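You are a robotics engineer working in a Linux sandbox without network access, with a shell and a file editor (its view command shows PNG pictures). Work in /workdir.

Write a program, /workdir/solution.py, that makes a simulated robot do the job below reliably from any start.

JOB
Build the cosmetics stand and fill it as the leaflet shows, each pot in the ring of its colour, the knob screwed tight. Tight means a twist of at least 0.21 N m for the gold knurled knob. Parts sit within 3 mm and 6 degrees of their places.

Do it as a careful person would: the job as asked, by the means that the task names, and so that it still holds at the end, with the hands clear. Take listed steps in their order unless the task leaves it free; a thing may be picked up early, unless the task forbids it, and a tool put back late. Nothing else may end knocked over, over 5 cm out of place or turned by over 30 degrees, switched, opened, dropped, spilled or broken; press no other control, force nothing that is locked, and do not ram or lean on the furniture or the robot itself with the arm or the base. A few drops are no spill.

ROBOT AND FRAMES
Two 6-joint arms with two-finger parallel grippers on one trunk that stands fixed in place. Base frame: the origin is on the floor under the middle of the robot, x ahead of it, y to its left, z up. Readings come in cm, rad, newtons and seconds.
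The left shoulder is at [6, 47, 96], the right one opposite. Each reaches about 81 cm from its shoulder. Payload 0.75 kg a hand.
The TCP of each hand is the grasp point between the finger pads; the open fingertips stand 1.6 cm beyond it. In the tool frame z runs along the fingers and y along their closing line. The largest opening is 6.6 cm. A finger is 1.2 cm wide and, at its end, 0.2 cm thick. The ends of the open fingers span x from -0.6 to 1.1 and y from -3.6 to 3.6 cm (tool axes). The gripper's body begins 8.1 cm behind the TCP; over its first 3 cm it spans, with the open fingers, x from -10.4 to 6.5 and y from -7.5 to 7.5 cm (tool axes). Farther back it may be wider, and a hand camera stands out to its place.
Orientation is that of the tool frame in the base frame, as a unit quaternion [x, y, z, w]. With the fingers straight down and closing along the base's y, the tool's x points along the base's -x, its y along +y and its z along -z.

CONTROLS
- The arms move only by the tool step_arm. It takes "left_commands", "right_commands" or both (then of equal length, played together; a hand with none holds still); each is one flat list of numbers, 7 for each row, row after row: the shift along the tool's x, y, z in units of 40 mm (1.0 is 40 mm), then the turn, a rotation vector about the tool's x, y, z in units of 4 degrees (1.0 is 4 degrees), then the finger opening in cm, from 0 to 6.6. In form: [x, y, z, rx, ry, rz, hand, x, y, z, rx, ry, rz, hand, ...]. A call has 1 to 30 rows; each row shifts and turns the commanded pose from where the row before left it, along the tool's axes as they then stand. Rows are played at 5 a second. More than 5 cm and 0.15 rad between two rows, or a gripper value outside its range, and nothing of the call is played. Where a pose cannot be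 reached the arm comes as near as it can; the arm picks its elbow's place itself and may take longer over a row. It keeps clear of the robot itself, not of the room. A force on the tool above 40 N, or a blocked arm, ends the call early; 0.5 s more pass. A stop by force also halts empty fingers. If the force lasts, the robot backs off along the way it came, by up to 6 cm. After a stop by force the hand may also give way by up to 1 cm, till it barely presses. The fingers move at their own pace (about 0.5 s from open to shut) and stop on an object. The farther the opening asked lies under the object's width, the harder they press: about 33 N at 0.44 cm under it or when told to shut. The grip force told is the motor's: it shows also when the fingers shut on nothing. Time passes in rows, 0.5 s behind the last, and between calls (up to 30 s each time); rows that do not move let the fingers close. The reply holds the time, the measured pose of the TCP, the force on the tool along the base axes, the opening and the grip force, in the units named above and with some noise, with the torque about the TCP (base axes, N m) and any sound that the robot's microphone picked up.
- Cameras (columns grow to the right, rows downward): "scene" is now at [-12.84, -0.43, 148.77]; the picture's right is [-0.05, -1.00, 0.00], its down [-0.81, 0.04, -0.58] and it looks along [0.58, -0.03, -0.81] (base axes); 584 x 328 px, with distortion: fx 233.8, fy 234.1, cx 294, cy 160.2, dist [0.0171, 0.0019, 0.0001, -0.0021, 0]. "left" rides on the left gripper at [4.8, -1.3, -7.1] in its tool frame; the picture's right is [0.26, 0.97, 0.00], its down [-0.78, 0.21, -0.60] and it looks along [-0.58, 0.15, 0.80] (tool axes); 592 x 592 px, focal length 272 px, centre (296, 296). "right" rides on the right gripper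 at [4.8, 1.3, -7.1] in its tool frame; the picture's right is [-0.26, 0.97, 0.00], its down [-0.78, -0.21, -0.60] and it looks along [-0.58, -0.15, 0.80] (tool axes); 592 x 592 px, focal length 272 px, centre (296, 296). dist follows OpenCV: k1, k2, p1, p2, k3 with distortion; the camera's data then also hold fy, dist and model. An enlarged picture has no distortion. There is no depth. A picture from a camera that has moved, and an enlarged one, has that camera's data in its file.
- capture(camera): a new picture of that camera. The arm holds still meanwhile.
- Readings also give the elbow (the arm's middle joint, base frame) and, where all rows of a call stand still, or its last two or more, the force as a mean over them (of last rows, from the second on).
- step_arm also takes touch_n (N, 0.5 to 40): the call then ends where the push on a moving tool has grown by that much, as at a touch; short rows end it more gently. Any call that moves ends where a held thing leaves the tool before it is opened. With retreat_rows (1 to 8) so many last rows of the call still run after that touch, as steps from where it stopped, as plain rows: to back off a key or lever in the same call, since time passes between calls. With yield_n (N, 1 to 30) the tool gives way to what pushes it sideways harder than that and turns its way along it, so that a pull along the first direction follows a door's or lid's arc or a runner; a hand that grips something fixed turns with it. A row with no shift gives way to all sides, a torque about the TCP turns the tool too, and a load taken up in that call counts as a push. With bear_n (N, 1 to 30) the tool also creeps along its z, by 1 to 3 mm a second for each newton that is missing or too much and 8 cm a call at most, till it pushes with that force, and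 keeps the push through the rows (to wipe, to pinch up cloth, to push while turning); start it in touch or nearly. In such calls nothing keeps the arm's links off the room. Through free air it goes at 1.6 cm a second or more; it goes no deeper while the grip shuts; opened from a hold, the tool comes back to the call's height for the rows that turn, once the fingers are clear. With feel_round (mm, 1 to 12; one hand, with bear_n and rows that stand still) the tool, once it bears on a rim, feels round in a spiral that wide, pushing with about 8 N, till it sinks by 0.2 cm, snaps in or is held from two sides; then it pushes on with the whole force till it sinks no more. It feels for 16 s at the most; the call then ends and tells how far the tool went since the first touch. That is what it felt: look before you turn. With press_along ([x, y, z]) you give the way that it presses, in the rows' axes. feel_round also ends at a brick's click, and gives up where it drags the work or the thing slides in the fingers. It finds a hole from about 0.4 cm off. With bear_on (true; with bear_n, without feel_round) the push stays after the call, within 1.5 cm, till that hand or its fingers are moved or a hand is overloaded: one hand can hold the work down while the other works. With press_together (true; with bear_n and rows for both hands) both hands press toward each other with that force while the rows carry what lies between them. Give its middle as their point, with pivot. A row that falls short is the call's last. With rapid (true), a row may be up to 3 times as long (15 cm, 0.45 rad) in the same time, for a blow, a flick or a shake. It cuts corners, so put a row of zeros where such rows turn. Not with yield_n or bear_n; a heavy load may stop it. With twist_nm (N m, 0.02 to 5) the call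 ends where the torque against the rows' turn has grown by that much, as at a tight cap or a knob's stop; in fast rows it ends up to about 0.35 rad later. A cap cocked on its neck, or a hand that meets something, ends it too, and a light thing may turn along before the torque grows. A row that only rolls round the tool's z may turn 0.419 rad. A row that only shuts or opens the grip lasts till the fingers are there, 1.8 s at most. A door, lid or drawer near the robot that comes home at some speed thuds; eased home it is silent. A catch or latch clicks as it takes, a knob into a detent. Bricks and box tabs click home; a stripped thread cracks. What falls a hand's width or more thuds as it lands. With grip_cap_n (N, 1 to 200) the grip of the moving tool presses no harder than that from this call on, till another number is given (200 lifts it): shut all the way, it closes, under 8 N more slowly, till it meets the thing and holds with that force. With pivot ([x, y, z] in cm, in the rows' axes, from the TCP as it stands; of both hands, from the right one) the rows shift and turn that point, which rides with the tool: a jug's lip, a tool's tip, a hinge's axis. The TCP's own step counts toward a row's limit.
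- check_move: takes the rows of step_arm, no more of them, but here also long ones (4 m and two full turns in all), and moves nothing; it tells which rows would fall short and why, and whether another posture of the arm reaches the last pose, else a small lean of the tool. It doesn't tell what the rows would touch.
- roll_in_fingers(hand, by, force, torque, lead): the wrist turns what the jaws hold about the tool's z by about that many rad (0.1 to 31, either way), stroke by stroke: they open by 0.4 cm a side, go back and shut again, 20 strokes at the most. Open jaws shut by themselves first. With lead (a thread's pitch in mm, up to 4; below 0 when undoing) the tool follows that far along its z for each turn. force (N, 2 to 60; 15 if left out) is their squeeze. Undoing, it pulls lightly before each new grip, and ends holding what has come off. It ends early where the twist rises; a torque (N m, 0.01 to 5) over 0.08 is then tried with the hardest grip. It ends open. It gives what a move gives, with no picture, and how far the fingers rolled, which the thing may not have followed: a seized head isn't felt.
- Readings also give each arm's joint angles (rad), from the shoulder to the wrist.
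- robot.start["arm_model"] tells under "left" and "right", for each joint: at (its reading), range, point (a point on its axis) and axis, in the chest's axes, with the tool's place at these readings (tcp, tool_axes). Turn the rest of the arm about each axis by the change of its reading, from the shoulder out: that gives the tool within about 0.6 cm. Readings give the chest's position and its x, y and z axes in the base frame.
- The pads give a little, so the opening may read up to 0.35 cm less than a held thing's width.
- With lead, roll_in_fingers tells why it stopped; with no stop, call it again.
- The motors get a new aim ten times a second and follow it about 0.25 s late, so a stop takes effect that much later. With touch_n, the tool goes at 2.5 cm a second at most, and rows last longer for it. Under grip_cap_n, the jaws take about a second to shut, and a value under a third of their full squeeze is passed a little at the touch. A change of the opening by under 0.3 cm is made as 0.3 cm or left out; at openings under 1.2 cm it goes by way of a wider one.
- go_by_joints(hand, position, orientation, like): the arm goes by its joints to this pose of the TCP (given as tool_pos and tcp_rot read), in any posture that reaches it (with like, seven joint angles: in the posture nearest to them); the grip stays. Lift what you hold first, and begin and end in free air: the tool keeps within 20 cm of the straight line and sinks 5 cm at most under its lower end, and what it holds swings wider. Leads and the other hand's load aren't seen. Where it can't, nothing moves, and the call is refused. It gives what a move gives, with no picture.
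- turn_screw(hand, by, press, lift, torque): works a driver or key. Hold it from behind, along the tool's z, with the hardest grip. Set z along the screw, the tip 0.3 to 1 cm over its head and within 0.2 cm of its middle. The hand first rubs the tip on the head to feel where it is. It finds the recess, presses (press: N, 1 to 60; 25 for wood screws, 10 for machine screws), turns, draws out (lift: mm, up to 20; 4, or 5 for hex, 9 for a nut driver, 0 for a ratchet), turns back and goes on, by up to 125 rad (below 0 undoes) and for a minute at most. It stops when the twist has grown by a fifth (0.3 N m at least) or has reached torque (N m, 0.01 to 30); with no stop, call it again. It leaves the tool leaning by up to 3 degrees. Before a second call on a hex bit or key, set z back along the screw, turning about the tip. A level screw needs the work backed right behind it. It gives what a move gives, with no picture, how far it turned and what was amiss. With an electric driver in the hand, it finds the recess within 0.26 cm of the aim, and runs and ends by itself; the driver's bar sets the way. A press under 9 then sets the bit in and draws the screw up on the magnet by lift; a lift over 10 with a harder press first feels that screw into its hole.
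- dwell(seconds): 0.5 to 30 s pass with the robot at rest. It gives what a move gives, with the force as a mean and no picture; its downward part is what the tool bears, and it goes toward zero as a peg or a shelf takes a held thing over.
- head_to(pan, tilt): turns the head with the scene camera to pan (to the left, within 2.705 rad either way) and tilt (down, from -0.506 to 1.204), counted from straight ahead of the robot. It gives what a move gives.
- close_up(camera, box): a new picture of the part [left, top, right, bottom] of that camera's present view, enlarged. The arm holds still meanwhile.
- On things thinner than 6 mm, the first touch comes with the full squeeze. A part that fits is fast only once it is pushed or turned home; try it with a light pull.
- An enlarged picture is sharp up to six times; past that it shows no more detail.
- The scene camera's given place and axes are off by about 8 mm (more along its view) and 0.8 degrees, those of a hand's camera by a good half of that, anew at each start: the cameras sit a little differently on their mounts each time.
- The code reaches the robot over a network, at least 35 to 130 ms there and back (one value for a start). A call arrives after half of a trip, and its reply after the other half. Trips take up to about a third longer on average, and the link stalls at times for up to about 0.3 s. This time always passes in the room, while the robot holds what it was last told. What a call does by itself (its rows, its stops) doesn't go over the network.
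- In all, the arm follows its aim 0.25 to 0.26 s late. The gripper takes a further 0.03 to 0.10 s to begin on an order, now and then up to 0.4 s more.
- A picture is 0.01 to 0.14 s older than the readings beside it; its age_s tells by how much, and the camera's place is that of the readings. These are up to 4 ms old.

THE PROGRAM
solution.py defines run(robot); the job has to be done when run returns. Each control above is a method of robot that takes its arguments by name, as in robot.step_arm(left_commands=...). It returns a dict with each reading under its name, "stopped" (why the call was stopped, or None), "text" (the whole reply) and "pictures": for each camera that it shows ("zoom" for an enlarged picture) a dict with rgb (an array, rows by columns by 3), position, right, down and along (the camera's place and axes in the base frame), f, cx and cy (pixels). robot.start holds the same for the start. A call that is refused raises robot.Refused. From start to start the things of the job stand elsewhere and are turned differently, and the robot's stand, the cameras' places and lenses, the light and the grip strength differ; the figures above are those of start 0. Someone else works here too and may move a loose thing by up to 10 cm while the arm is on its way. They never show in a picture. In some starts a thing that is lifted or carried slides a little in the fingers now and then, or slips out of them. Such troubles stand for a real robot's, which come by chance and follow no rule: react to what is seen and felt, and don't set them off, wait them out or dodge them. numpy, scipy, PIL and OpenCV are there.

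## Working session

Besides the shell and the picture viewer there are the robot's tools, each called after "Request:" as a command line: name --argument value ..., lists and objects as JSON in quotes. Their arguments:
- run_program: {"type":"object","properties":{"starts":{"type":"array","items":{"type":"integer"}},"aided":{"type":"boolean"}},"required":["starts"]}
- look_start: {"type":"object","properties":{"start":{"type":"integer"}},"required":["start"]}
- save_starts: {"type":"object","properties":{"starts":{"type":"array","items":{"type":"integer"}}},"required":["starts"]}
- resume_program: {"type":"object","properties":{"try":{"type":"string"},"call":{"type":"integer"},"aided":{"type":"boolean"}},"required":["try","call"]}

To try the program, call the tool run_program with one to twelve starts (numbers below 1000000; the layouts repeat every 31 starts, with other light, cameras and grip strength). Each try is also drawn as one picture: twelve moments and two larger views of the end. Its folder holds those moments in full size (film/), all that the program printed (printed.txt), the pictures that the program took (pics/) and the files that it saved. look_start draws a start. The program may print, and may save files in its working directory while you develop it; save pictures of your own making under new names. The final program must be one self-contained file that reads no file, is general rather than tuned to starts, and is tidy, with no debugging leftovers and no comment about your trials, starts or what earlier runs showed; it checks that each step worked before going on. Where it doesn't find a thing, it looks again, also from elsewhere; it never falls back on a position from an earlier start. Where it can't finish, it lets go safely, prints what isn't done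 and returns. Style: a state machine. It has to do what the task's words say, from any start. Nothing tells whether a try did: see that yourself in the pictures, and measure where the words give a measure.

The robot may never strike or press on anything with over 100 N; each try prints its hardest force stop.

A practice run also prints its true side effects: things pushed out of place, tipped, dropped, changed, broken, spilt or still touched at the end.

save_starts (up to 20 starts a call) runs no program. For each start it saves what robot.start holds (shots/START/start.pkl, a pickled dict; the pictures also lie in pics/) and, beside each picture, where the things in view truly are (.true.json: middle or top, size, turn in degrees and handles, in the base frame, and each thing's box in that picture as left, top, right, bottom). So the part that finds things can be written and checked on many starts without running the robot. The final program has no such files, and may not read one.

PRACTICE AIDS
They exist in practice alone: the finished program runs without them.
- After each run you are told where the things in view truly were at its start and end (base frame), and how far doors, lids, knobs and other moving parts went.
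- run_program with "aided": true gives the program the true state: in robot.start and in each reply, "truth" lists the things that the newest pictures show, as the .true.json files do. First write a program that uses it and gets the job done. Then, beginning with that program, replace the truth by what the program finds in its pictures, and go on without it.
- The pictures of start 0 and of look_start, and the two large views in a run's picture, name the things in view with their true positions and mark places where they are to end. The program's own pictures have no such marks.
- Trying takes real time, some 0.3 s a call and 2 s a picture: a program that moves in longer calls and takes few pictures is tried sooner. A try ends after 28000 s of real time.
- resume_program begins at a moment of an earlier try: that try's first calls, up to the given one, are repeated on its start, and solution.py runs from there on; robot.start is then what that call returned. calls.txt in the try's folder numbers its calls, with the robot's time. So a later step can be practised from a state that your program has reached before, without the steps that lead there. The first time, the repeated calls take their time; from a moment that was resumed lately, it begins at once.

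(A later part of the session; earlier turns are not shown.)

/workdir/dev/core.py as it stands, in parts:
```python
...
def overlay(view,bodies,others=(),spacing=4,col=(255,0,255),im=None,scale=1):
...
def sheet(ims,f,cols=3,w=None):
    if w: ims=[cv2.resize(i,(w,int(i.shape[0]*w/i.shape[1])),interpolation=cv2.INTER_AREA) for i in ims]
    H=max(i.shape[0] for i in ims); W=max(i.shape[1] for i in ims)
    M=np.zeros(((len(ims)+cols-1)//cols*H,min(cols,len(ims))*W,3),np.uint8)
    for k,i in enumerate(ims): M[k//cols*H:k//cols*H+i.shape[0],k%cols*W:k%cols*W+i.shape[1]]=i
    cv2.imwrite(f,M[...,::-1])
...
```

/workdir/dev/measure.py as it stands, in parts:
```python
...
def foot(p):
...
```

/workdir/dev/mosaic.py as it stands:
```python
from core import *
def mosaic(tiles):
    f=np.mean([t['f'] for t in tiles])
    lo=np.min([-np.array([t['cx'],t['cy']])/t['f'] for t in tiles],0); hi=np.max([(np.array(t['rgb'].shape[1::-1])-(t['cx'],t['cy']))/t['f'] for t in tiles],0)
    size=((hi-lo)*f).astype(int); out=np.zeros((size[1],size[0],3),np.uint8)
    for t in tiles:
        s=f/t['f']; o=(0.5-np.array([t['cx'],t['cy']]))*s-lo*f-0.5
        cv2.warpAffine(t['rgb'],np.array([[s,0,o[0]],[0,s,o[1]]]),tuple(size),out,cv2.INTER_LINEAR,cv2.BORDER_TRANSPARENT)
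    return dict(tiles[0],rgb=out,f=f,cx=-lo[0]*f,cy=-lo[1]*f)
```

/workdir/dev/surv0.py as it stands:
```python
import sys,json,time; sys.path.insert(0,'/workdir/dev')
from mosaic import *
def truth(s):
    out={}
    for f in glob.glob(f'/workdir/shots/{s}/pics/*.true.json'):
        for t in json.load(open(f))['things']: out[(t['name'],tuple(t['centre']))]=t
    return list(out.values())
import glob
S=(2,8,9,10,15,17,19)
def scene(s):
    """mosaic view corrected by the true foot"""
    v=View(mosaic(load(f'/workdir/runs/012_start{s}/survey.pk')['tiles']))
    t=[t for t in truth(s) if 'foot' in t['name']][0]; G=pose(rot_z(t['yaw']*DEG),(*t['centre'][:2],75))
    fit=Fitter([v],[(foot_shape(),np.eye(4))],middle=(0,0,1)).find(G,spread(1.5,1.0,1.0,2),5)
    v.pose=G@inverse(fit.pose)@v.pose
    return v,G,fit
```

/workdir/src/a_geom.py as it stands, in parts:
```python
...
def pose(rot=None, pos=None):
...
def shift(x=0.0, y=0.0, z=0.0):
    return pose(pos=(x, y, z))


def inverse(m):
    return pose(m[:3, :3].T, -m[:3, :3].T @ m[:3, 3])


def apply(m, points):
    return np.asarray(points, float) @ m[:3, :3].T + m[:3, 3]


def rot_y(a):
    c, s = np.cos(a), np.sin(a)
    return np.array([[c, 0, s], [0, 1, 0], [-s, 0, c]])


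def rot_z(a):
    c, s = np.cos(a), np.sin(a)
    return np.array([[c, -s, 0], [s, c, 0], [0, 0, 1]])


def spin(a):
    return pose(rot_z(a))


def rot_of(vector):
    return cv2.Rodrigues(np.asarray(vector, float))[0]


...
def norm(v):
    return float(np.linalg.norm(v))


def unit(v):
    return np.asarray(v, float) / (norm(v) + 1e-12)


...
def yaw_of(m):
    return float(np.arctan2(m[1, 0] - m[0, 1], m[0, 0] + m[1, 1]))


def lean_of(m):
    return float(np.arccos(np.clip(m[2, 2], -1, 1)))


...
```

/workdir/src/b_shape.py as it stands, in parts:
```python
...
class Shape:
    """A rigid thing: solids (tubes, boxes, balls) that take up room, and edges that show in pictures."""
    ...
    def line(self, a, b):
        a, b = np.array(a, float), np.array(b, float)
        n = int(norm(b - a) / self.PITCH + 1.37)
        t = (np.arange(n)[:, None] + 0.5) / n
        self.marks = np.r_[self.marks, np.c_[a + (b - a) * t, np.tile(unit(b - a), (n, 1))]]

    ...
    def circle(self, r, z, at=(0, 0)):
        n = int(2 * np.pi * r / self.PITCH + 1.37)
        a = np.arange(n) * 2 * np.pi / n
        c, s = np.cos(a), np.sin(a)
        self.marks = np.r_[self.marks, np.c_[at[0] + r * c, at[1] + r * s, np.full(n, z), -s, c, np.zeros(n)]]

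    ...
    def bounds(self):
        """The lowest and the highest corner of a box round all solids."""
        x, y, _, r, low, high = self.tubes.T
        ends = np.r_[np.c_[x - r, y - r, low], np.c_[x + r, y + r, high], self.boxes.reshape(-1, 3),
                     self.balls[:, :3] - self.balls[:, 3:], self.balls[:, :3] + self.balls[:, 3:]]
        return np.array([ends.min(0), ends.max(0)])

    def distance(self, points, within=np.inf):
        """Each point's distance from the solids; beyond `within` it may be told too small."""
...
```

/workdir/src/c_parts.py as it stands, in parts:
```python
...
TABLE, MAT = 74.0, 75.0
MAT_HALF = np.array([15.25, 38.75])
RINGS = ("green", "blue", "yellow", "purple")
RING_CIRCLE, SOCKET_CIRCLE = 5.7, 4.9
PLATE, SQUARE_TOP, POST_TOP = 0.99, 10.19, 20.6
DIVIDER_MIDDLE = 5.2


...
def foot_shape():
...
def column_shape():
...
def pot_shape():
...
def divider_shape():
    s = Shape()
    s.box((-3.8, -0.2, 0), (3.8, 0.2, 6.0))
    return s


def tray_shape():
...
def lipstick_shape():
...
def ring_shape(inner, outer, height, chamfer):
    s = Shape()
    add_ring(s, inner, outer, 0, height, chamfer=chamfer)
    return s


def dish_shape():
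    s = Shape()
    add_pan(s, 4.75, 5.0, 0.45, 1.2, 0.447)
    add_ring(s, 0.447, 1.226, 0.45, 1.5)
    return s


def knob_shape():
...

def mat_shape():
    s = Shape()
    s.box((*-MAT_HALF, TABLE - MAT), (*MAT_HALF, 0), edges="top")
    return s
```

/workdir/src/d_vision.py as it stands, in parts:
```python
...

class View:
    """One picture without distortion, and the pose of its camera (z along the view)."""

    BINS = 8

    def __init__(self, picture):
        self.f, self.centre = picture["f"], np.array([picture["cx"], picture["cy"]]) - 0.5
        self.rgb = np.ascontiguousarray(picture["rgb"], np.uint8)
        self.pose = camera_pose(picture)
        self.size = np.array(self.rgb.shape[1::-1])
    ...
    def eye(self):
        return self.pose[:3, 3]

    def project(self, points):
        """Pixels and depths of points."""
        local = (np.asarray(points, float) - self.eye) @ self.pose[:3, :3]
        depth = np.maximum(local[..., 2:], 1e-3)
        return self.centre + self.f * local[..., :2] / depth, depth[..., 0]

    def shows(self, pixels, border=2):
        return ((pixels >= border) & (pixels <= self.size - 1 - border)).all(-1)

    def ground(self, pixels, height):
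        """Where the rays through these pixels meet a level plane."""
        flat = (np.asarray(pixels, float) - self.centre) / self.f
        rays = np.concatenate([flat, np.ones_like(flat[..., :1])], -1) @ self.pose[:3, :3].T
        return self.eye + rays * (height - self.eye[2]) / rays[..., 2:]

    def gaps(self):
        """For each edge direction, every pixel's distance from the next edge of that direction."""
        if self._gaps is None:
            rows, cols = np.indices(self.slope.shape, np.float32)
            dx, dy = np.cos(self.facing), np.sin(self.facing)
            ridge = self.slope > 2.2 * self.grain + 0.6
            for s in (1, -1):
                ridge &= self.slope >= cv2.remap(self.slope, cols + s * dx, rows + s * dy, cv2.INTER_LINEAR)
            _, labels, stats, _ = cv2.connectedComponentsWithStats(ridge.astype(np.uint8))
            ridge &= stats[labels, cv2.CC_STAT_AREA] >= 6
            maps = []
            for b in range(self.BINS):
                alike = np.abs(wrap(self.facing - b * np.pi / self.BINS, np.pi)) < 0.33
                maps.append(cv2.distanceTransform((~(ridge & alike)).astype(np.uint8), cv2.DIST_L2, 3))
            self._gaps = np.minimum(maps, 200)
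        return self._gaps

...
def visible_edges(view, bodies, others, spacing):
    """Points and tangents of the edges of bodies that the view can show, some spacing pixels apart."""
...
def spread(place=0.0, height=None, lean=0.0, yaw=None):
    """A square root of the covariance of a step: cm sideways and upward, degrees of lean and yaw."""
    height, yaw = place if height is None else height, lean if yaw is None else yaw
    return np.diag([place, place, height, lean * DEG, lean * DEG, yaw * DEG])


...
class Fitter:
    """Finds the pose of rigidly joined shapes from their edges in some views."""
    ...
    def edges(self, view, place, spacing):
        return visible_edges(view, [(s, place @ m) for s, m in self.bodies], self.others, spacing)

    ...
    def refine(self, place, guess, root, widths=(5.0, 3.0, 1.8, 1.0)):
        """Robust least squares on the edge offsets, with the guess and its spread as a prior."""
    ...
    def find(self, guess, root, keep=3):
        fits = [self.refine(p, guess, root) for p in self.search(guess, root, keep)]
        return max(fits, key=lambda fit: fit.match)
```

View /workdir/v/a.png

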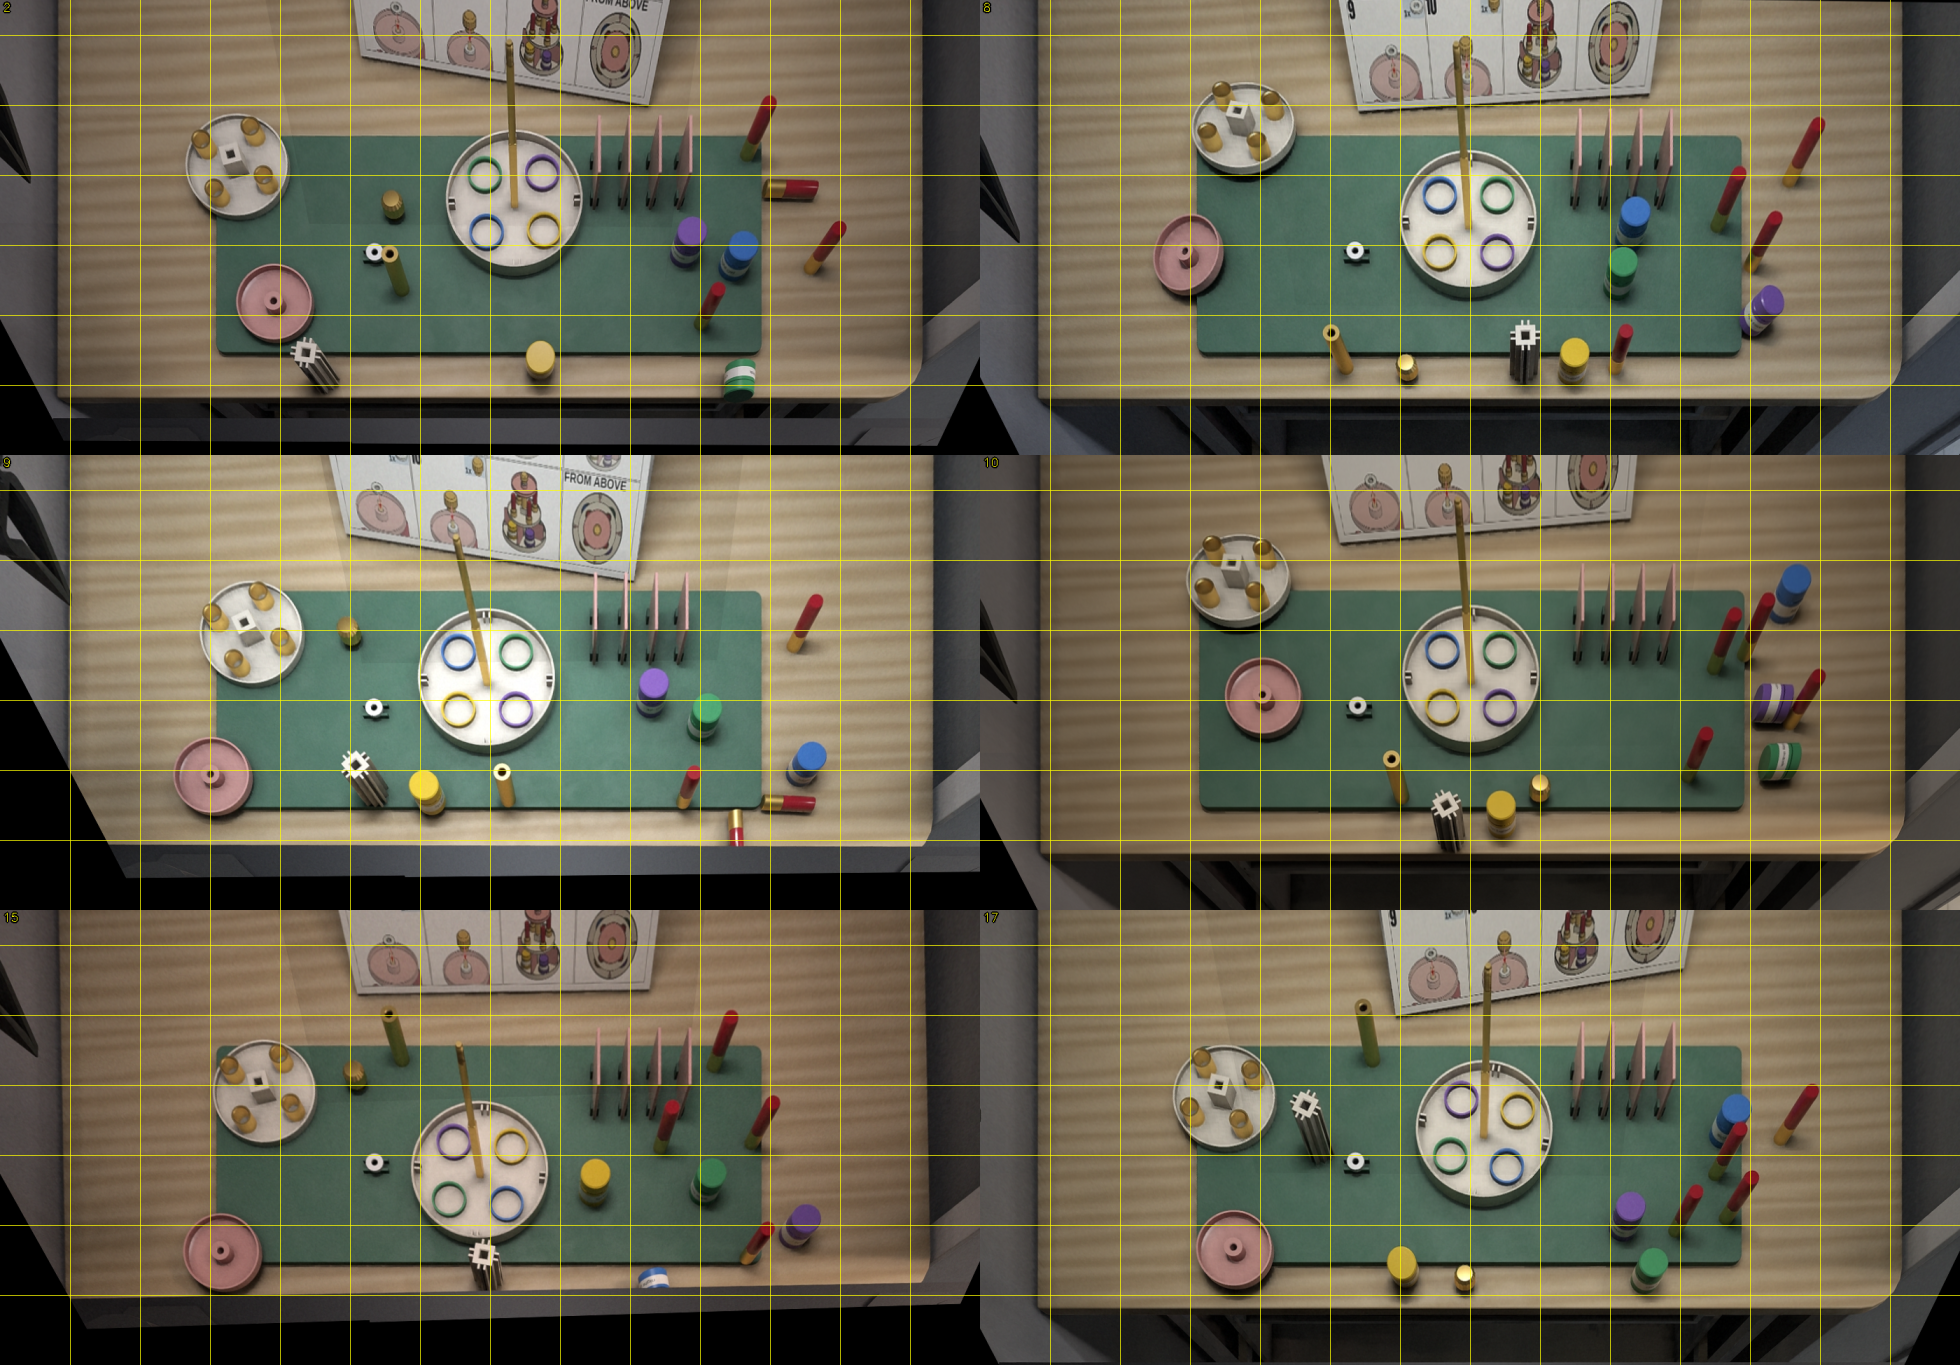

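```bash
cd /workdir; cat > dev/t1.py <<'E'
from surv0 import *
def patch(v,p,r=2):
    u=v.project(p)[0].round().astype(int)
    if not v.shows(u,4): return None
    return np.median(v.rgb[u[1]-r:u[1]+r+1,u[0]-r:u[0]+r+1].reshape(-1,3),0)
cols={}
for s in S:
    v,G,fit=scene(s)
    m=Fitter([v],[(mat_shape(),np.eye(4))]).find(shift(*G[:2,3],75),spread(3,.1,.1,3),5).pose
    ed=[]
    for a,b in (((15.3,-35),(15.3,35)),((-15.3,-35),(-15.3,35)),((-13,38.8),(13,38.8)),((-13,-38.8),(13,-38.8))):
        sh=Shape(); sh.line((*a,0),(*b,0)); root=np.zeros((6,2)); root[0 if a[0]==b[0] else 1,0]=.5; root[5,1]=.01
        f=Fitter([v],[(sh,np.eye(4))],middle=(*np.add(a,b)/2,0)).refine(m,m,root)
        ed.append(apply(inverse(m)@f.pose,(*np.add(a,b)/2,0))[0 if a[0]==b[0] else 1])
    white=np.median([patch(v,apply(G,(*rot_z(k*np.pi/2)[:2,0]*5.7,1))) for k in range(4)],0)
    print(s,np.round(ed,2),'white',white)
    def add(n,p,r=2):
        c=patch(v,p,r)
        if c is not None: cols.setdefault(n,[]).append(c/white)
    for x,y in ((-10,20),(0,-15),(10,15),(-12,-20)): add('mat',apply(m,(x,y,0)))
    for x,y in ((0,52),(0,-55),(25,-30),(-19,40)): add('wood',apply(m,(x,y,-1)))
    add('washer',apply(m,(-2.6,15.6+.8,1.1)),1)
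    for t in truth(s):
        c=np.array(t['centre']); n=t['name']
        if t['tilt']>3: continue
        if 'pot' in n: add(n.split()[1],c+(0,0,2.1)); add(n.split()[1]+' side',c+(-2,0,1.4),1); add('label',c+(-2,0,-.5),1)
        if n=='red lipstick': add('red',c+(-.8,0,1.5)); add('lipgold',c+(-.8,0,-2.4))
        if 'spacer' in n: add('spacer',c+(-1,0,0))
        if 'dish' in n: add('dish',c+(-3,0,-.3))
        if 'divider' in n: add('divtop',c+(0,0,3),0); add('divside',c+(0,.2,0),1)
        if 'tray' in n: add('tray',c+(*rot_z(t['yaw']*DEG)[:2,0]*5,-.8),1)
for n,c in cols.items():
    c=np.array(c,np.float32); h=cv2.cvtColor(c[None],cv2.COLOR_RGB2HSV)[0]; h[:,0]=(h[:,0]+40)%360-40
    print('%-12s'%n,len(c),' | '.join(' '.join('%.2f'%x for x in np.percentile(h[:,k],(0,25,75,100))) for k in range(3)))
E
python3 dev/t1.py
```

```text
Traceback (most recent call last):
  File "/workdir/dev/t1.py", line 13, in <module>
    f=Fitter([v],[(sh,np.eye(4))],middle=(*np.add(a,b)/2,0)).refine(m,m,root)
  File "/workdir/src/d_vision.py", line 182, in refine
    points, tangents = self.edges(view, place, 5)
                       ~~~~~~~~~~^^^^^^^^^^^^^^^^
  File "/workdir/src/d_vision.py", line 133, in edges
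    return visible_edges(view, [(s, place @ m) for s, m in self.bodies], self.others, spacing)
  File "/workdir/src/d_vision.py", line 96, in visible_edges
    found = found[~shape.hides(apply(back, found[:, :3]), apply(back, view.eye), skin)]
                   ~~~~~~~~~~~^^^^^^^^^^^^^^^^^^^^^^^^^^^^^^^^^^^^^^^^^^^^^^^^^^^^^^^^
  File "/workdir/src/b_shape.py", line 94, in hides
    hidden = crosses(points, ray, self.bounds[None], min(skin, 0))
                                  ^^^^^^^^^^^
  File "/workdir/src/b_shape.py", line 59, in bounds
    return np.array([ends.min(0), ends.max(0)])
                     ~~~~~~~~^^^
ValueError: zero-size array to reduction operation minimum which has no identity
```

```bash
cd /workdir; sed -i 's/sh=Shape(); sh.line/sh=Shape([(0,0,-50,.1)]); sh.line/' dev/t1.py; python3 dev/t1.py
```

```text
2 [ 15.64 -15.25  39.16 -38.76] white [202.  192.  184.5]
8 [ 15.66 -15.26  39.08 -38.76] white [223.  219.  207.5]
9 [ 15.63 -15.25  39.13 -38.75] white [254.5 254.5 253. ]
10 [ 15.68 -15.25  38.76 -39.17] white [197.  187.5 173. ]
15 [ 15.66 -15.25  39.16 -38.75] white [211.  193.  179.5]
17 [ 15.62 -15.26  39.09 -38.76] white [213. 206. 190.]
19 [ 15.6  -15.26  39.16 -38.75] white [234.5 234.5 211.5]
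mat          28 46.01 161.41 163.32 165.88 | 0.03 0.27 0.29 0.30 | 0.33 0.49 0.53 0.98
wood         28 27.23 34.37 36.82 39.90 | 0.16 0.23 0.26 0.53 | 0.09 0.57 0.68 0.72
washer       7 214.11 215.65 222.59 240.00 | 0.01 0.08 0.09 0.10 | 1.01 1.09 1.11 1.17
divtop       28 -11.35 -9.08 -6.96 1.06 | 0.16 0.19 0.20 0.22 | 0.76 0.90 0.96 1.02
divside      28 12.69 21.11 43.75 81.10 | 0.06 0.10 0.15 0.18 | 0.31 0.35 0.41 0.51
red          24 -8.02 -1.42 5.61 11.24 | 0.52 0.59 0.63 0.81 | 0.17 0.25 0.31 0.40
lipgold      24 35.38 37.13 76.62 81.68 | 0.51 0.54 0.65 0.69 | 0.27 0.29 0.54 0.62
blue         6 216.02 216.76 217.61 217.76 | 0.67 0.68 0.68 0.69 | 0.74 0.75 0.86 0.90
blue side    6 -7.87 208.00 217.88 228.76 | 0.37 0.39 0.76 0.78 | 0.22 0.23 0.26 0.62
label        20 -1.54 35.89 144.10 165.41 | 0.07 0.17 0.25 0.65 | 0.22 0.28 0.35 0.44
purple       5 259.03 259.78 260.53 263.45 | 0.47 0.50 0.51 0.51 | 0.64 0.73 0.82 0.83
purple side  5 240.00 241.80 264.91 297.12 | 0.27 0.29 0.39 0.41 | 0.23 0.23 0.26 0.28
tray         5 -7.09 17.53 55.46 207.05 | 0.00 0.01 0.01 0.05 | 0.83 0.86 0.89 0.91
spacer       7 36.29 37.60 72.90 75.11 | 0.51 0.53 0.65 0.67 | 0.31 0.32 0.49 0.59
green        5 144.91 147.33 147.76 148.45 | 0.51 0.52 0.53 0.54 | 0.60 0.64 0.66 0.66
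green side   5 117.63 140.24 146.52 149.47 | 0.33 0.55 0.60 0.60 | 0.17 0.18 0.20 0.22
yellow       4 48.47 48.94 49.59 49.90 | 0.69 0.69 0.70 0.73 | 0.96 0.96 0.97 0.98
yellow side  4 39.39 40.42 47.97 60.50 | 0.67 0.69 0.80 0.86 | 0.24 0.25 0.32 0.43
```

```bash
cd /workdir; python3 - <<'E'
s=open('/workdir/src/c_parts.py').read()
s=s.replace("MAT_HALF = np.array([15.25, 38.75])\nRINGS = (\"green\", \"blue\", \"yellow\", \"purple\")\n","MAT_HALF = np.array([15.45, 38.95])\n")
s=s.replace("DIVIDER_MIDDLE = 5.2\n","DIVIDER_MIDDLE = 5.24\nFINGERTIP = 1.6\n")
s=s[:s.index("def mat_shape")]+'''def mat_shape():
    s = Shape()
    s.box((*-MAT_HALF, TABLE - MAT), (*MAT_HALF, 0), edges="top")
    return s


def fixtures_shape():
    """The dividers' racks and the washer's rails, in the mat's frame."""
    s = Shape()
    for y in (-15.0, -19.0, -23.0, -27.0):
        for x in (5.95, 11.25):
            for side in (1, -1):
                s.box((x - 0.55, y + side * 0.25, 0), (x + 0.55, y + side * 0.55, 1.5), edges="")
    for x in (-3.6, -2.2):
        s.box((x - 0.15, 13.2, 0), (x + 0.15, 17.0, 0.7), edges="")
    return s


def room_shapes():
    """The table, the walls of its alcove and the room that the leaflet takes, in the mat's frame."""
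    shapes = []
    for a, b in (((-22.5, -62, -9), (49, 62, TABLE - MAT)), ((-22.5, -75, -9), (60, -61.5, 150)),
                 ((-60, 61.5, -9), (60, 75, 150)), ((21, -36, -1), (49, 24, 30))):
        shapes.append(Shape())
        shapes[-1].box(a, b, edges="")
    return shapes


def platform_shape():
    """The robot's own platform, in the base frame."""
    s = Shape()
    s.box((-30, -60, 70), (17.5, 60, 83), edges="")
    return s


@dataclass(eq=False)
class Grip:
    """A way to hold a part: the tool's pose in the part's frame, and the part's width there."""
    tool: np.ndarray
    width: float
    cost: float


def grips(width, height, bite, tilts, x=0.0, about=0.0, cost=0.0):
    """Grips that cross the part's axis at a height, a bite behind the fingertips; the first tilt is the best."""
    return [Grip(shift(x, 0, height) @ spin(about * DEG) @ pose(rot_y(np.pi - t * DEG)) @ shift(z=bite - FINGERTIP),
                 width, cost + 0.3 * k) for k, t in enumerate(tilts)]


@dataclass(eq=False)
class Kind:
    name: str
    shape: Shape
    folds: int            # turns about its axis that leave it the same; 0 for a round part
    colour: str
    patch: tuple          # the height and the radius of what has that colour
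    grips: list
    can_lie: bool = False

    @property
    def radius(self):
        return float(self.shape.bounds[1, 0])

    @property
    def height(self):
        return float(self.shape.bounds[1, 2])

    @property
    def middle(self):
        return UP * min(self.height / 2, self.patch[0])

    @property
    def turns(self):
        n = self.folds or 24
        return np.array([spin(2 * np.pi * k / n) for k in range(n)])


LYING = (55, 62, 75, 90, -90, 110, -110, 125, -125)
FOOT = Kind("foot", foot_shape(), 4, "white", (1.0, 8.0),
            grips(0.8, 19.0, 1.4, (30, 15, 45, 0, 58)) + grips(0.8, 20.0, 0.55, (20, 0, 35, 50), cost=2))
COLUMN = Kind("column", column_shape(), 4, "white", (7.0, 1.6),
              grips(3.98, 5.5, 1.6, (57, 65, 73)) + grips(3.68, 5.5, 1.9, (57, 65, 73), about=45, cost=1.5)
              + grips(3.98, 5.5, 1.2, (30, 45) + LYING, cost=3), True)
POTS = [Kind(f"{colour} pot", pot_shape(), 0, colour, (3.8, 1.9),
             grips(4.0, 3.2, 1.2, (30, 20, 42, 10, 52)) + grips(4.0, 2.7, 0.8, LYING, cost=2), True)
        for colour in ("blue", "purple", "green", "yellow")]
DIVIDER = Kind("divider", divider_shape(), 2, "pink", (6.0, 1.0), grips(0.4, 4.9, 1.4, (40, 50, 32, 60), x=-1.8))
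TRAY = Kind("tray", tray_shape(), 4, "white", (0.5, 6.0), grips(2.6, 1.95, 0.9, (35, 42, 28, 50)))
LIPSTICK = Kind("lipstick", lipstick_shape(), 0, "red", (4.9, 1.6),
                grips(2.0, 5.8, 1.3, (35, 25, 45, 12, 55, 65)) + grips(2.0, 5.2, 0.45, LYING, cost=2), True)
SPACER = Kind("spacer", ring_shape(0.47, 1.1, 6.6, 0.1), 0, "gold", (3.3, 1.8),
              grips(2.2, 5.5, 1.3, (35, 45, 25, 55, 65, 75)) + grips(2.2, 5.0, 0.5, LYING, cost=2), True)
DISH = Kind("dish", dish_shape(), 0, "pink", (0.6, 4.5), grips(2.45, 1.4, 0.45, (28, 20, 36, 45, 52)))
WASHER = Kind("washer", ring_shape(0.44, 1.2, 0.4, 0.07), 0, "white", (0.4, 1.1),
              grips(2.4, 0.25, 0.3, (20, 10, 30, 40)))
KNOB = Kind("knob", knob_shape(), 0, "gold", (1.8, 1.4),
            grips(2.9, 1.6, 0.9, (0,)) + grips(2.9, 1.6, 0.7, (30, 42, 52), cost=1))
'''
open('/workdir/src/c_parts.py','w').write(s)

s=open('/workdir/src/d_vision.py').read()
s=s.replace('''class View:
''','''def stitched(tiles):
    """One picture out of enlarged ones that were taken from the same place."""
    f = np.mean([t["f"] for t in tiles])
    centres = [np.array([t["cx"], t["cy"]]) for t in tiles]
    low = np.min([-c / t["f"] for t, c in zip(tiles, centres)], 0)
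    high = np.max([(t["rgb"].shape[1::-1] - c) / t["f"] for t, c in zip(tiles, centres)], 0)
    size = ((high - low) * f).astype(int)
    rgb = np.zeros((size[1], size[0], 3), np.uint8)
    for t, c in zip(tiles, centres):
        scale = f / t["f"]
        warp = np.c_[np.eye(2) * scale, (0.5 - c) * scale - low * f - 0.5]
        cv2.warpAffine(np.asarray(t["rgb"], np.uint8), warp, size.tolist(), rgb, cv2.INTER_LINEAR, cv2.BORDER_TRANSPARENT)
    return dict(tiles[0], rgb=rgb, f=f, cx=-low[0] * f, cy=-low[1] * f)


class View:
''')
s=s.replace('''    def gaps(self):
''','''    def sample(self, image, points):
        """The values of an image of this view where it shows a table of points; 0 outside it."""
        at = self.project(points)[0].clip(-9999, 9999).astype(np.float32)
        return cv2.remap(image, at[..., 0], at[..., 1], cv2.INTER_LINEAR)

    def gaps(self):
''')
open('/workdir/src/d_vision.py','w').write(s)
E
cat > src/f_world.py <<'E'


# ------------------------------------------------------------------ what stands where

MAT_COLOUR = np.array([0.367, 0.51, 0.467], np.float32)
COLOURS = {  # hue (degrees), saturation and brightness, in light that gives the mat its colour
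    "white": ((-60, 300), (0.0, 0.16), 0.70),
    "pink": ((-28, 12), (0.11, 0.42), 0.45),
    "red": ((-25, 16), (0.42, 1.0), 0.12),
    "gold": ((26, 100), (0.42, 1.0), 0.12),
    "yellow": ((40, 64), (0.42, 1.0), 0.45),
    "green": ((122, 160), (0.40, 1.0), 0.25),
    "blue": ((192, 236), (0.38, 1.0), 0.2),
    "purple": ((240, 295), (0.26, 1.0), 0.2),
}


def level_grid(xs, ys, z):
    return np.stack(np.broadcast_arrays(xs[:, None], ys[None], z), -1).astype(float)


@dataclass(eq=False)
class Thing:
    kind: Kind
    pose: np.ndarray = None     # None while it is not known
    seat: np.ndarray = None     # its pose in the foot's frame, once it is on the stand


class World:
    """The room, the stand and the loose parts, as far as they have been seen."""

    MAT_SHAPE, FIXTURES, ROOM, PLATFORM = mat_shape(), fixtures_shape(), room_shapes(), platform_shape()

    def __init__(self):
        self.mat = None
        self.foot = Thing(FOOT)
        self.parts = [Thing(kind) for kind in
                      [COLUMN, *POTS, *[DIVIDER] * 4, TRAY, *[LIPSTICK] * 4, SPACER, DISH, WASHER, KNOB]]
        self.rings = {}

    @property
    def loose(self):
        return [t for t in self.parts if t.seat is None]

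    def stand(self):
        """The foot and all that sits on it, in the foot's frame."""
        return [(FOOT.shape, np.eye(4))] + [(t.kind.shape, t.seat) for t in self.parts if t.seat is not None]

    def things(self, without=()):
        """Shapes and poses of the stand and the loose parts."""
        found = [(t.kind.shape, t.pose) for t in self.loose if t.pose is not None and t not in without]
        if self.foot.pose is not None and self.foot not in without:
            found += [(shape, self.foot.pose @ seat) for shape, seat in self.stand()]
        return found

    def solids(self, without=()):
        fixed = [(shape, self.mat) for shape in (self.MAT_SHAPE, self.FIXTURES, *self.ROOM)]
        return self.things(without) + fixed + [(self.PLATFORM, np.eye(4))]

    def screens(self, without=()):
        """What may hide a thing in a picture."""
        return self.things(without) + [(self.FIXTURES, self.mat), (self.PLATFORM, np.eye(4))]

    def off_mat(self, point):
        """How far a point lies outside the mat (below 0 inside), and the way out."""
        local = apply(inverse(self.mat), point)[:2]
        over = np.abs(local) - MAT_HALF
        way = over.clip(0) if over.max() > 0 else (over == over.max()) * 1.0
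        return norm(over.clip(0)) + min(over.max(), 0), self.mat[:3, :2] @ unit(way * np.sign(local))

    def rests(self, kind, view, pixel, lying):
        """Poses in which a part could rest with its coloured patch at this pixel, each with its spread."""
        patch = UP * kind.patch[0]

        def seen_at(rot, base):
            return pose(rot, view.ground(pixel, base + (rot @ patch)[2]) - rot @ patch)

        if lying:
            off = self.off_mat(view.ground(pixel, MAT + kind.radius))[0]
            bases = [z for z, fits in ((MAT, off < 2), (TABLE, off > -1)) if fits]
            return [(seen_at(rot_z(a) @ rot_y(np.pi / 2), z + kind.radius), spread(0.8, 0.25, 3, 12))
                    for z in bases for a in np.arange(12) * np.pi / 6]
        off, way = self.off_mat(seen_at(np.eye(3), MAT)[:3, 3])
        levels = [(np.eye(3), z, 0.5) for z, fits in ((MAT, off < 1.5), (TABLE, off > kind.radius - 2)) if fits]
        if kind is WASHER:
            levels.append((np.eye(3), MAT + 0.7, 0.5))
        if kind.radius > 1.4 and -1.5 < off < kind.radius + 1:
            lean = np.arcsin(min((MAT - TABLE) / (kind.radius + max(off, 0)), 0.36))
            levels.append((rot_of(np.cross(UP, way) * lean), TABLE + kind.radius * np.sin(lean), 3))
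        yaws = yaw_of(self.mat) + np.arange(0, 360 / (kind.folds or 360), 30) * DEG
        return [(seen_at(rot @ rot_z(a), z), spread(0.8 + 0.1 * kind.radius, 0.03 * lean + 0.05, lean, 12 * bool(kind.folds)))
                for rot, z, lean in levels for a in yaws]

    def crowded(self, kind, place):
        """Whether a part at this place would stand in a thing that is known."""
        core = apply(place, [UP * kind.height * share for share in (0.15, 0.5, 0.85)])
        return any(shape.distance(apply(inverse(m), core), 2).min() < min(kind.shape.bounds[1, 1], 2) - 0.7
                   for shape, m in self.things())


def find_mat(view):
    """The mat's pose as this view shows it, or None."""
    xs, ys = np.arange(10, 90, 0.5), np.arange(-70, 70, 0.5)
    red, green, _ = np.moveaxis(view.sample(view.tone, level_grid(xs, ys, MAT)), 2, 0)
    greenness = cv2.blur((green - red) / (green + red + 40), (MAT_HALF[::-1] * 4).astype(int).tolist())
    row, column = np.unravel_index(greenness.argmax(), greenness.shape)
    fit = Fitter([view], [(World.MAT_SHAPE, np.eye(4))]).find(shift(xs[row], ys[column], MAT), spread(1.5, 0.8, 0.8, 2))
    return fit.pose if fit.match > 0.35 else None


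class Finder:
    """Looks for parts in one view: by their colour first, then by their edges."""

    CELL = 0.25

    def __init__(self, world, view, screens=()):
        self.world, self.view, self.screens = world, view, list(screens)
        smooth = cv2.GaussianBlur(view.rgb, (0, 0), 1.0).astype(np.float32)
        on_mat = view.sample(smooth, apply(world.mat, level_grid(np.arange(-14, 15), np.arange(-38, 39), 0)))
        on_mat = on_mat[on_mat.min(2) > 0]
        mat = np.median(on_mat, 0) if len(on_mat) else MAT_COLOUR * 200
        self.hsv = cv2.cvtColor(smooth * MAT_COLOUR / mat, cv2.COLOR_RGB2HSV)
        self.hsv[..., 0] = (self.hsv[..., 0] + 60) % 360 - 60
        self.masks = {}

    def mask(self, colour):
        if colour not in self.masks:
            hue, saturation, brightness = COLOURS[colour]
            inside = cv2.inRange(self.hsv, (hue[0], saturation[0], brightness), (hue[1], saturation[1], 99))
            self.masks[colour] = inside.astype(np.float32) / 255
        return self.masks[colour]

    def blobs(self, kind):
        """Pixels at which the part's colour shows in about the right size, the likeliest first."""
        height, radius = kind.patch
        grid = level_grid(np.arange(-26, 30, self.CELL), np.arange(-60, 60, self.CELL), height)
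        points = apply(self.world.mat, grid)
        top = self.view.sample(self.mask(kind.colour), points)
        size = 0.55 * radius / self.CELL
        score = cv2.GaussianBlur(top, (0, 0), size) - cv2.GaussianBlur(top, (0, 0), 2 * size)
        score[(grid[..., 0] > 21) & (np.abs(grid[..., 1] + 6) < 30)] = 0
        for _ in range(24):
            row, column = np.unravel_index(score.argmax(), score.shape)
            if score[row, column] < 0.035:
                return
            cv2.circle(score, (int(column), int(row)), int((radius + 0.8) / self.CELL), 0, -1)
            yield self.view.project(points[row, column])[0]

    def coloured(self, kind, place):
        """How much of the part's patch has its colour here."""
        height, radius = kind.patch
        half = np.minimum(kind.shape.bounds[1, :2] * 0.6, radius)
        points = level_grid(np.linspace(-1, 1, 7) * half[0], np.linspace(-1, 1, 7) * half[1], height)
        return float(self.view.sample(self.mask(kind.colour), apply(place, points)).mean())

    def fitter(self, thing):
        return Fitter([self.view], [(thing.kind.shape, np.eye(4))],
                      self.world.screens([thing]) + self.screens, thing.kind.middle)

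    def shown(self, thing, place):
        """The share of the part's edges that nothing hides from this view."""
        alone = visible_edges(self.view, [(thing.kind.shape, place)], [], 5)[0]
        return len(self.fitter(thing).edges(self.view, place, 5)[0]) / max(len(alone), 20)

    def find(self, thing, least):
        """The pose of a part that is missing, if some place matches it by at least this much."""
        kind, fitter, best, found = thing.kind, self.fitter(thing), least, None
        for lying in (False, True)[:1 + kind.can_lie]:
            tried = 0
            for pixel in self.blobs(kind):
                guesses = [(guess, root) for guess, root in self.world.rests(kind, self.view, pixel, lying)
                           if not self.world.crowded(kind, guess) and self.shown(thing, guess) > 0.3]
                for guess, root in guesses:
                    fit = fitter.find(guess, root, 2)
                    score = fit.match * min(1.0, 0.6 + self.coloured(kind, fit.pose))
                    score *= min(1.0, 0.4 + self.shown(thing, fit.pose))
                    self.log.append((kind.name, lying, round(score, 2), round(fit.match, 2), fit.pose))
                    if score > best and not self.world.crowded(kind, fit.pose):
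                        best, found = score, fit.pose
                tried += bool(guesses)
                if best > SURE or tried >= 4 - 2 * lying:
                    break
            if best > SURE:
                break
        return found

    log = []


SURE = 0.75
E
cat > dev/t1.py <<'E'
from surv0 import *
ims=[]
for s in map(int,sys.argv[1:]):
    v,G,fit=scene(s); W=World(); W.mat=find_mat(v); F=Finder(W,v); T=truth(s); t0=time.time(); out=[]
    order=sorted(W.parts,key=lambda t:[TRAY,DISH,DIVIDER,*POTS,LIPSTICK,COLUMN,SPACER,WASHER,KNOB].index(t.kind))
    for th in [W.foot]+order:
        t=time.time(); Finder.log.clear(); th.pose=F.find(th,.45); L=Finder.log
        n=th.kind.name
        if th.pose is None: out.append('%s MISSING %s'%(n,sorted([l[2] for l in L])[-1:])); continue
        c=apply(th.pose,UP*th.kind.height/2); e=min([norm(c-x['centre']) for x in T if x['name'].endswith(n) or n=='tray' and n in x['name']],default=-1)
        sc=max(l[2] for l in L); riv=max([l[2] for l in L if norm(apply(l[4],UP*th.kind.height/2)-c)>1.2 or l[4][:3,2]@th.pose[:3,2]<.8],default=0)
        out.append('%s %.2f/%.2f e%.2f%s %.1fs'%(n[:6],sc,riv,e,' t%d'%(lean_of(th.pose)/DEG) if lean_of(th.pose)>.06 else '',time.time()-t))
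    print(s,'%.0fs'%(time.time()-t0),'; '.join(out))
    ims.append(overlay(v,W.things()+[(W.MAT_SHAPE,W.mat)],spacing=3))
sheet(ims[:3],'v/a.png',1)
E
python3 dev/t1.py 2 10 17
```

```text
2 11s foot 0.80/0.00 e0.05 0.5s; tray 0.80/0.00 e0.11 0.3s; dish 0.58/0.00 e-1.00 0.4s; divide 0.53/0.48 e10.85 t7 0.8s; divide 0.51/0.50 e11.11 0.9s; divide 0.48/0.47 e13.08 0.9s; divide 0.47/0.46 e11.41 0.9s; blue p 0.73/0.45 e0.17 0.8s; purple 0.75/0.00 e0.15 0.0s; green  0.70/0.68 e0.22 t90 0.8s; yellow 0.48/0.37 e0.87 0.9s; lipsti 0.85/0.56 e0.15 0.1s; lipsti 0.89/0.54 e0.16 0.1s; lipsti 0.94/0.62 e0.15 t89 0.4s; lipsti 0.70/0.54 e7.42 t90 0.6s; column 0.48/0.38 e61.11 1.5s; spacer 0.45/0.40 e53.83 t89 0.6s; washer 0.70/0.26 e-1.00 0.2s; knob 0.91/0.00 e-1.00 0.0s
10 11s foot 0.78/0.00 e0.05 0.4s; tray 0.83/0.00 e0.07 t7 0.5s; dish 0.57/0.00 e-1.00 0.2s; divide 0.46/0.43 e23.45 0.9s; divide 0.51/0.46 e22.30 t6 0.9s; divider MISSING [0.43]; divider MISSING [0.43]; blue p 0.70/0.50 e0.22 0.6s; purple 0.82/0.68 e0.07 t90 1.1s; green  0.85/0.42 e0.14 t89 0.4s; yellow 0.76/0.00 e0.41 t12 0.1s; lipsti 0.89/0.60 e0.09 0.0s; lipsti 0.91/0.60 e0.04 0.1s; lipsti 0.64/0.60 e5.97 t90 0.6s; lipsti 0.95/0.94 e1.61 0.1s; column 0.57/0.50 e50.54 t89 2.6s; spacer 0.94/0.93 e1.26 0.1s; washer 0.86/0.35 e-1.00 0.2s; knob 0.85/0.85 e-1.00 0.1s
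17 13s foot 0.77/0.00 e0.05 0.4s; tray 0.79/0.00 e0.03 0.2s; dish 0.61/0.48 e-1.00 t11 0.4s; divide 0.60/0.42 e18.31 1.0s; divide 0.64/0.43 e18.46 1.1s; divider MISSING [0.43]; divider MISSING [0.43]; blue p 0.63/0.46 e0.10 0.6s; purple 0.74/0.43 e0.04 0.7s; green  0.75/0.40 e0.03 1.3s; yellow 0.62/0.39 e0.13 t11 1.2s; lipsti 0.83/0.00 e0.05 0.0s; lipsti 0.89/0.00 e0.04 0.0s; lipsti 0.84/0.57 e0.05 0.0s; lipsti 0.66/0.57 e5.97 t90 0.6s; column 0.52/0.49 e52.52 t89 2.6s; spacer 0.52/0.49 e16.77 0.4s; washer MISSING [0.26]; knob 0.76/0.39 e-1.00 0.1s
```

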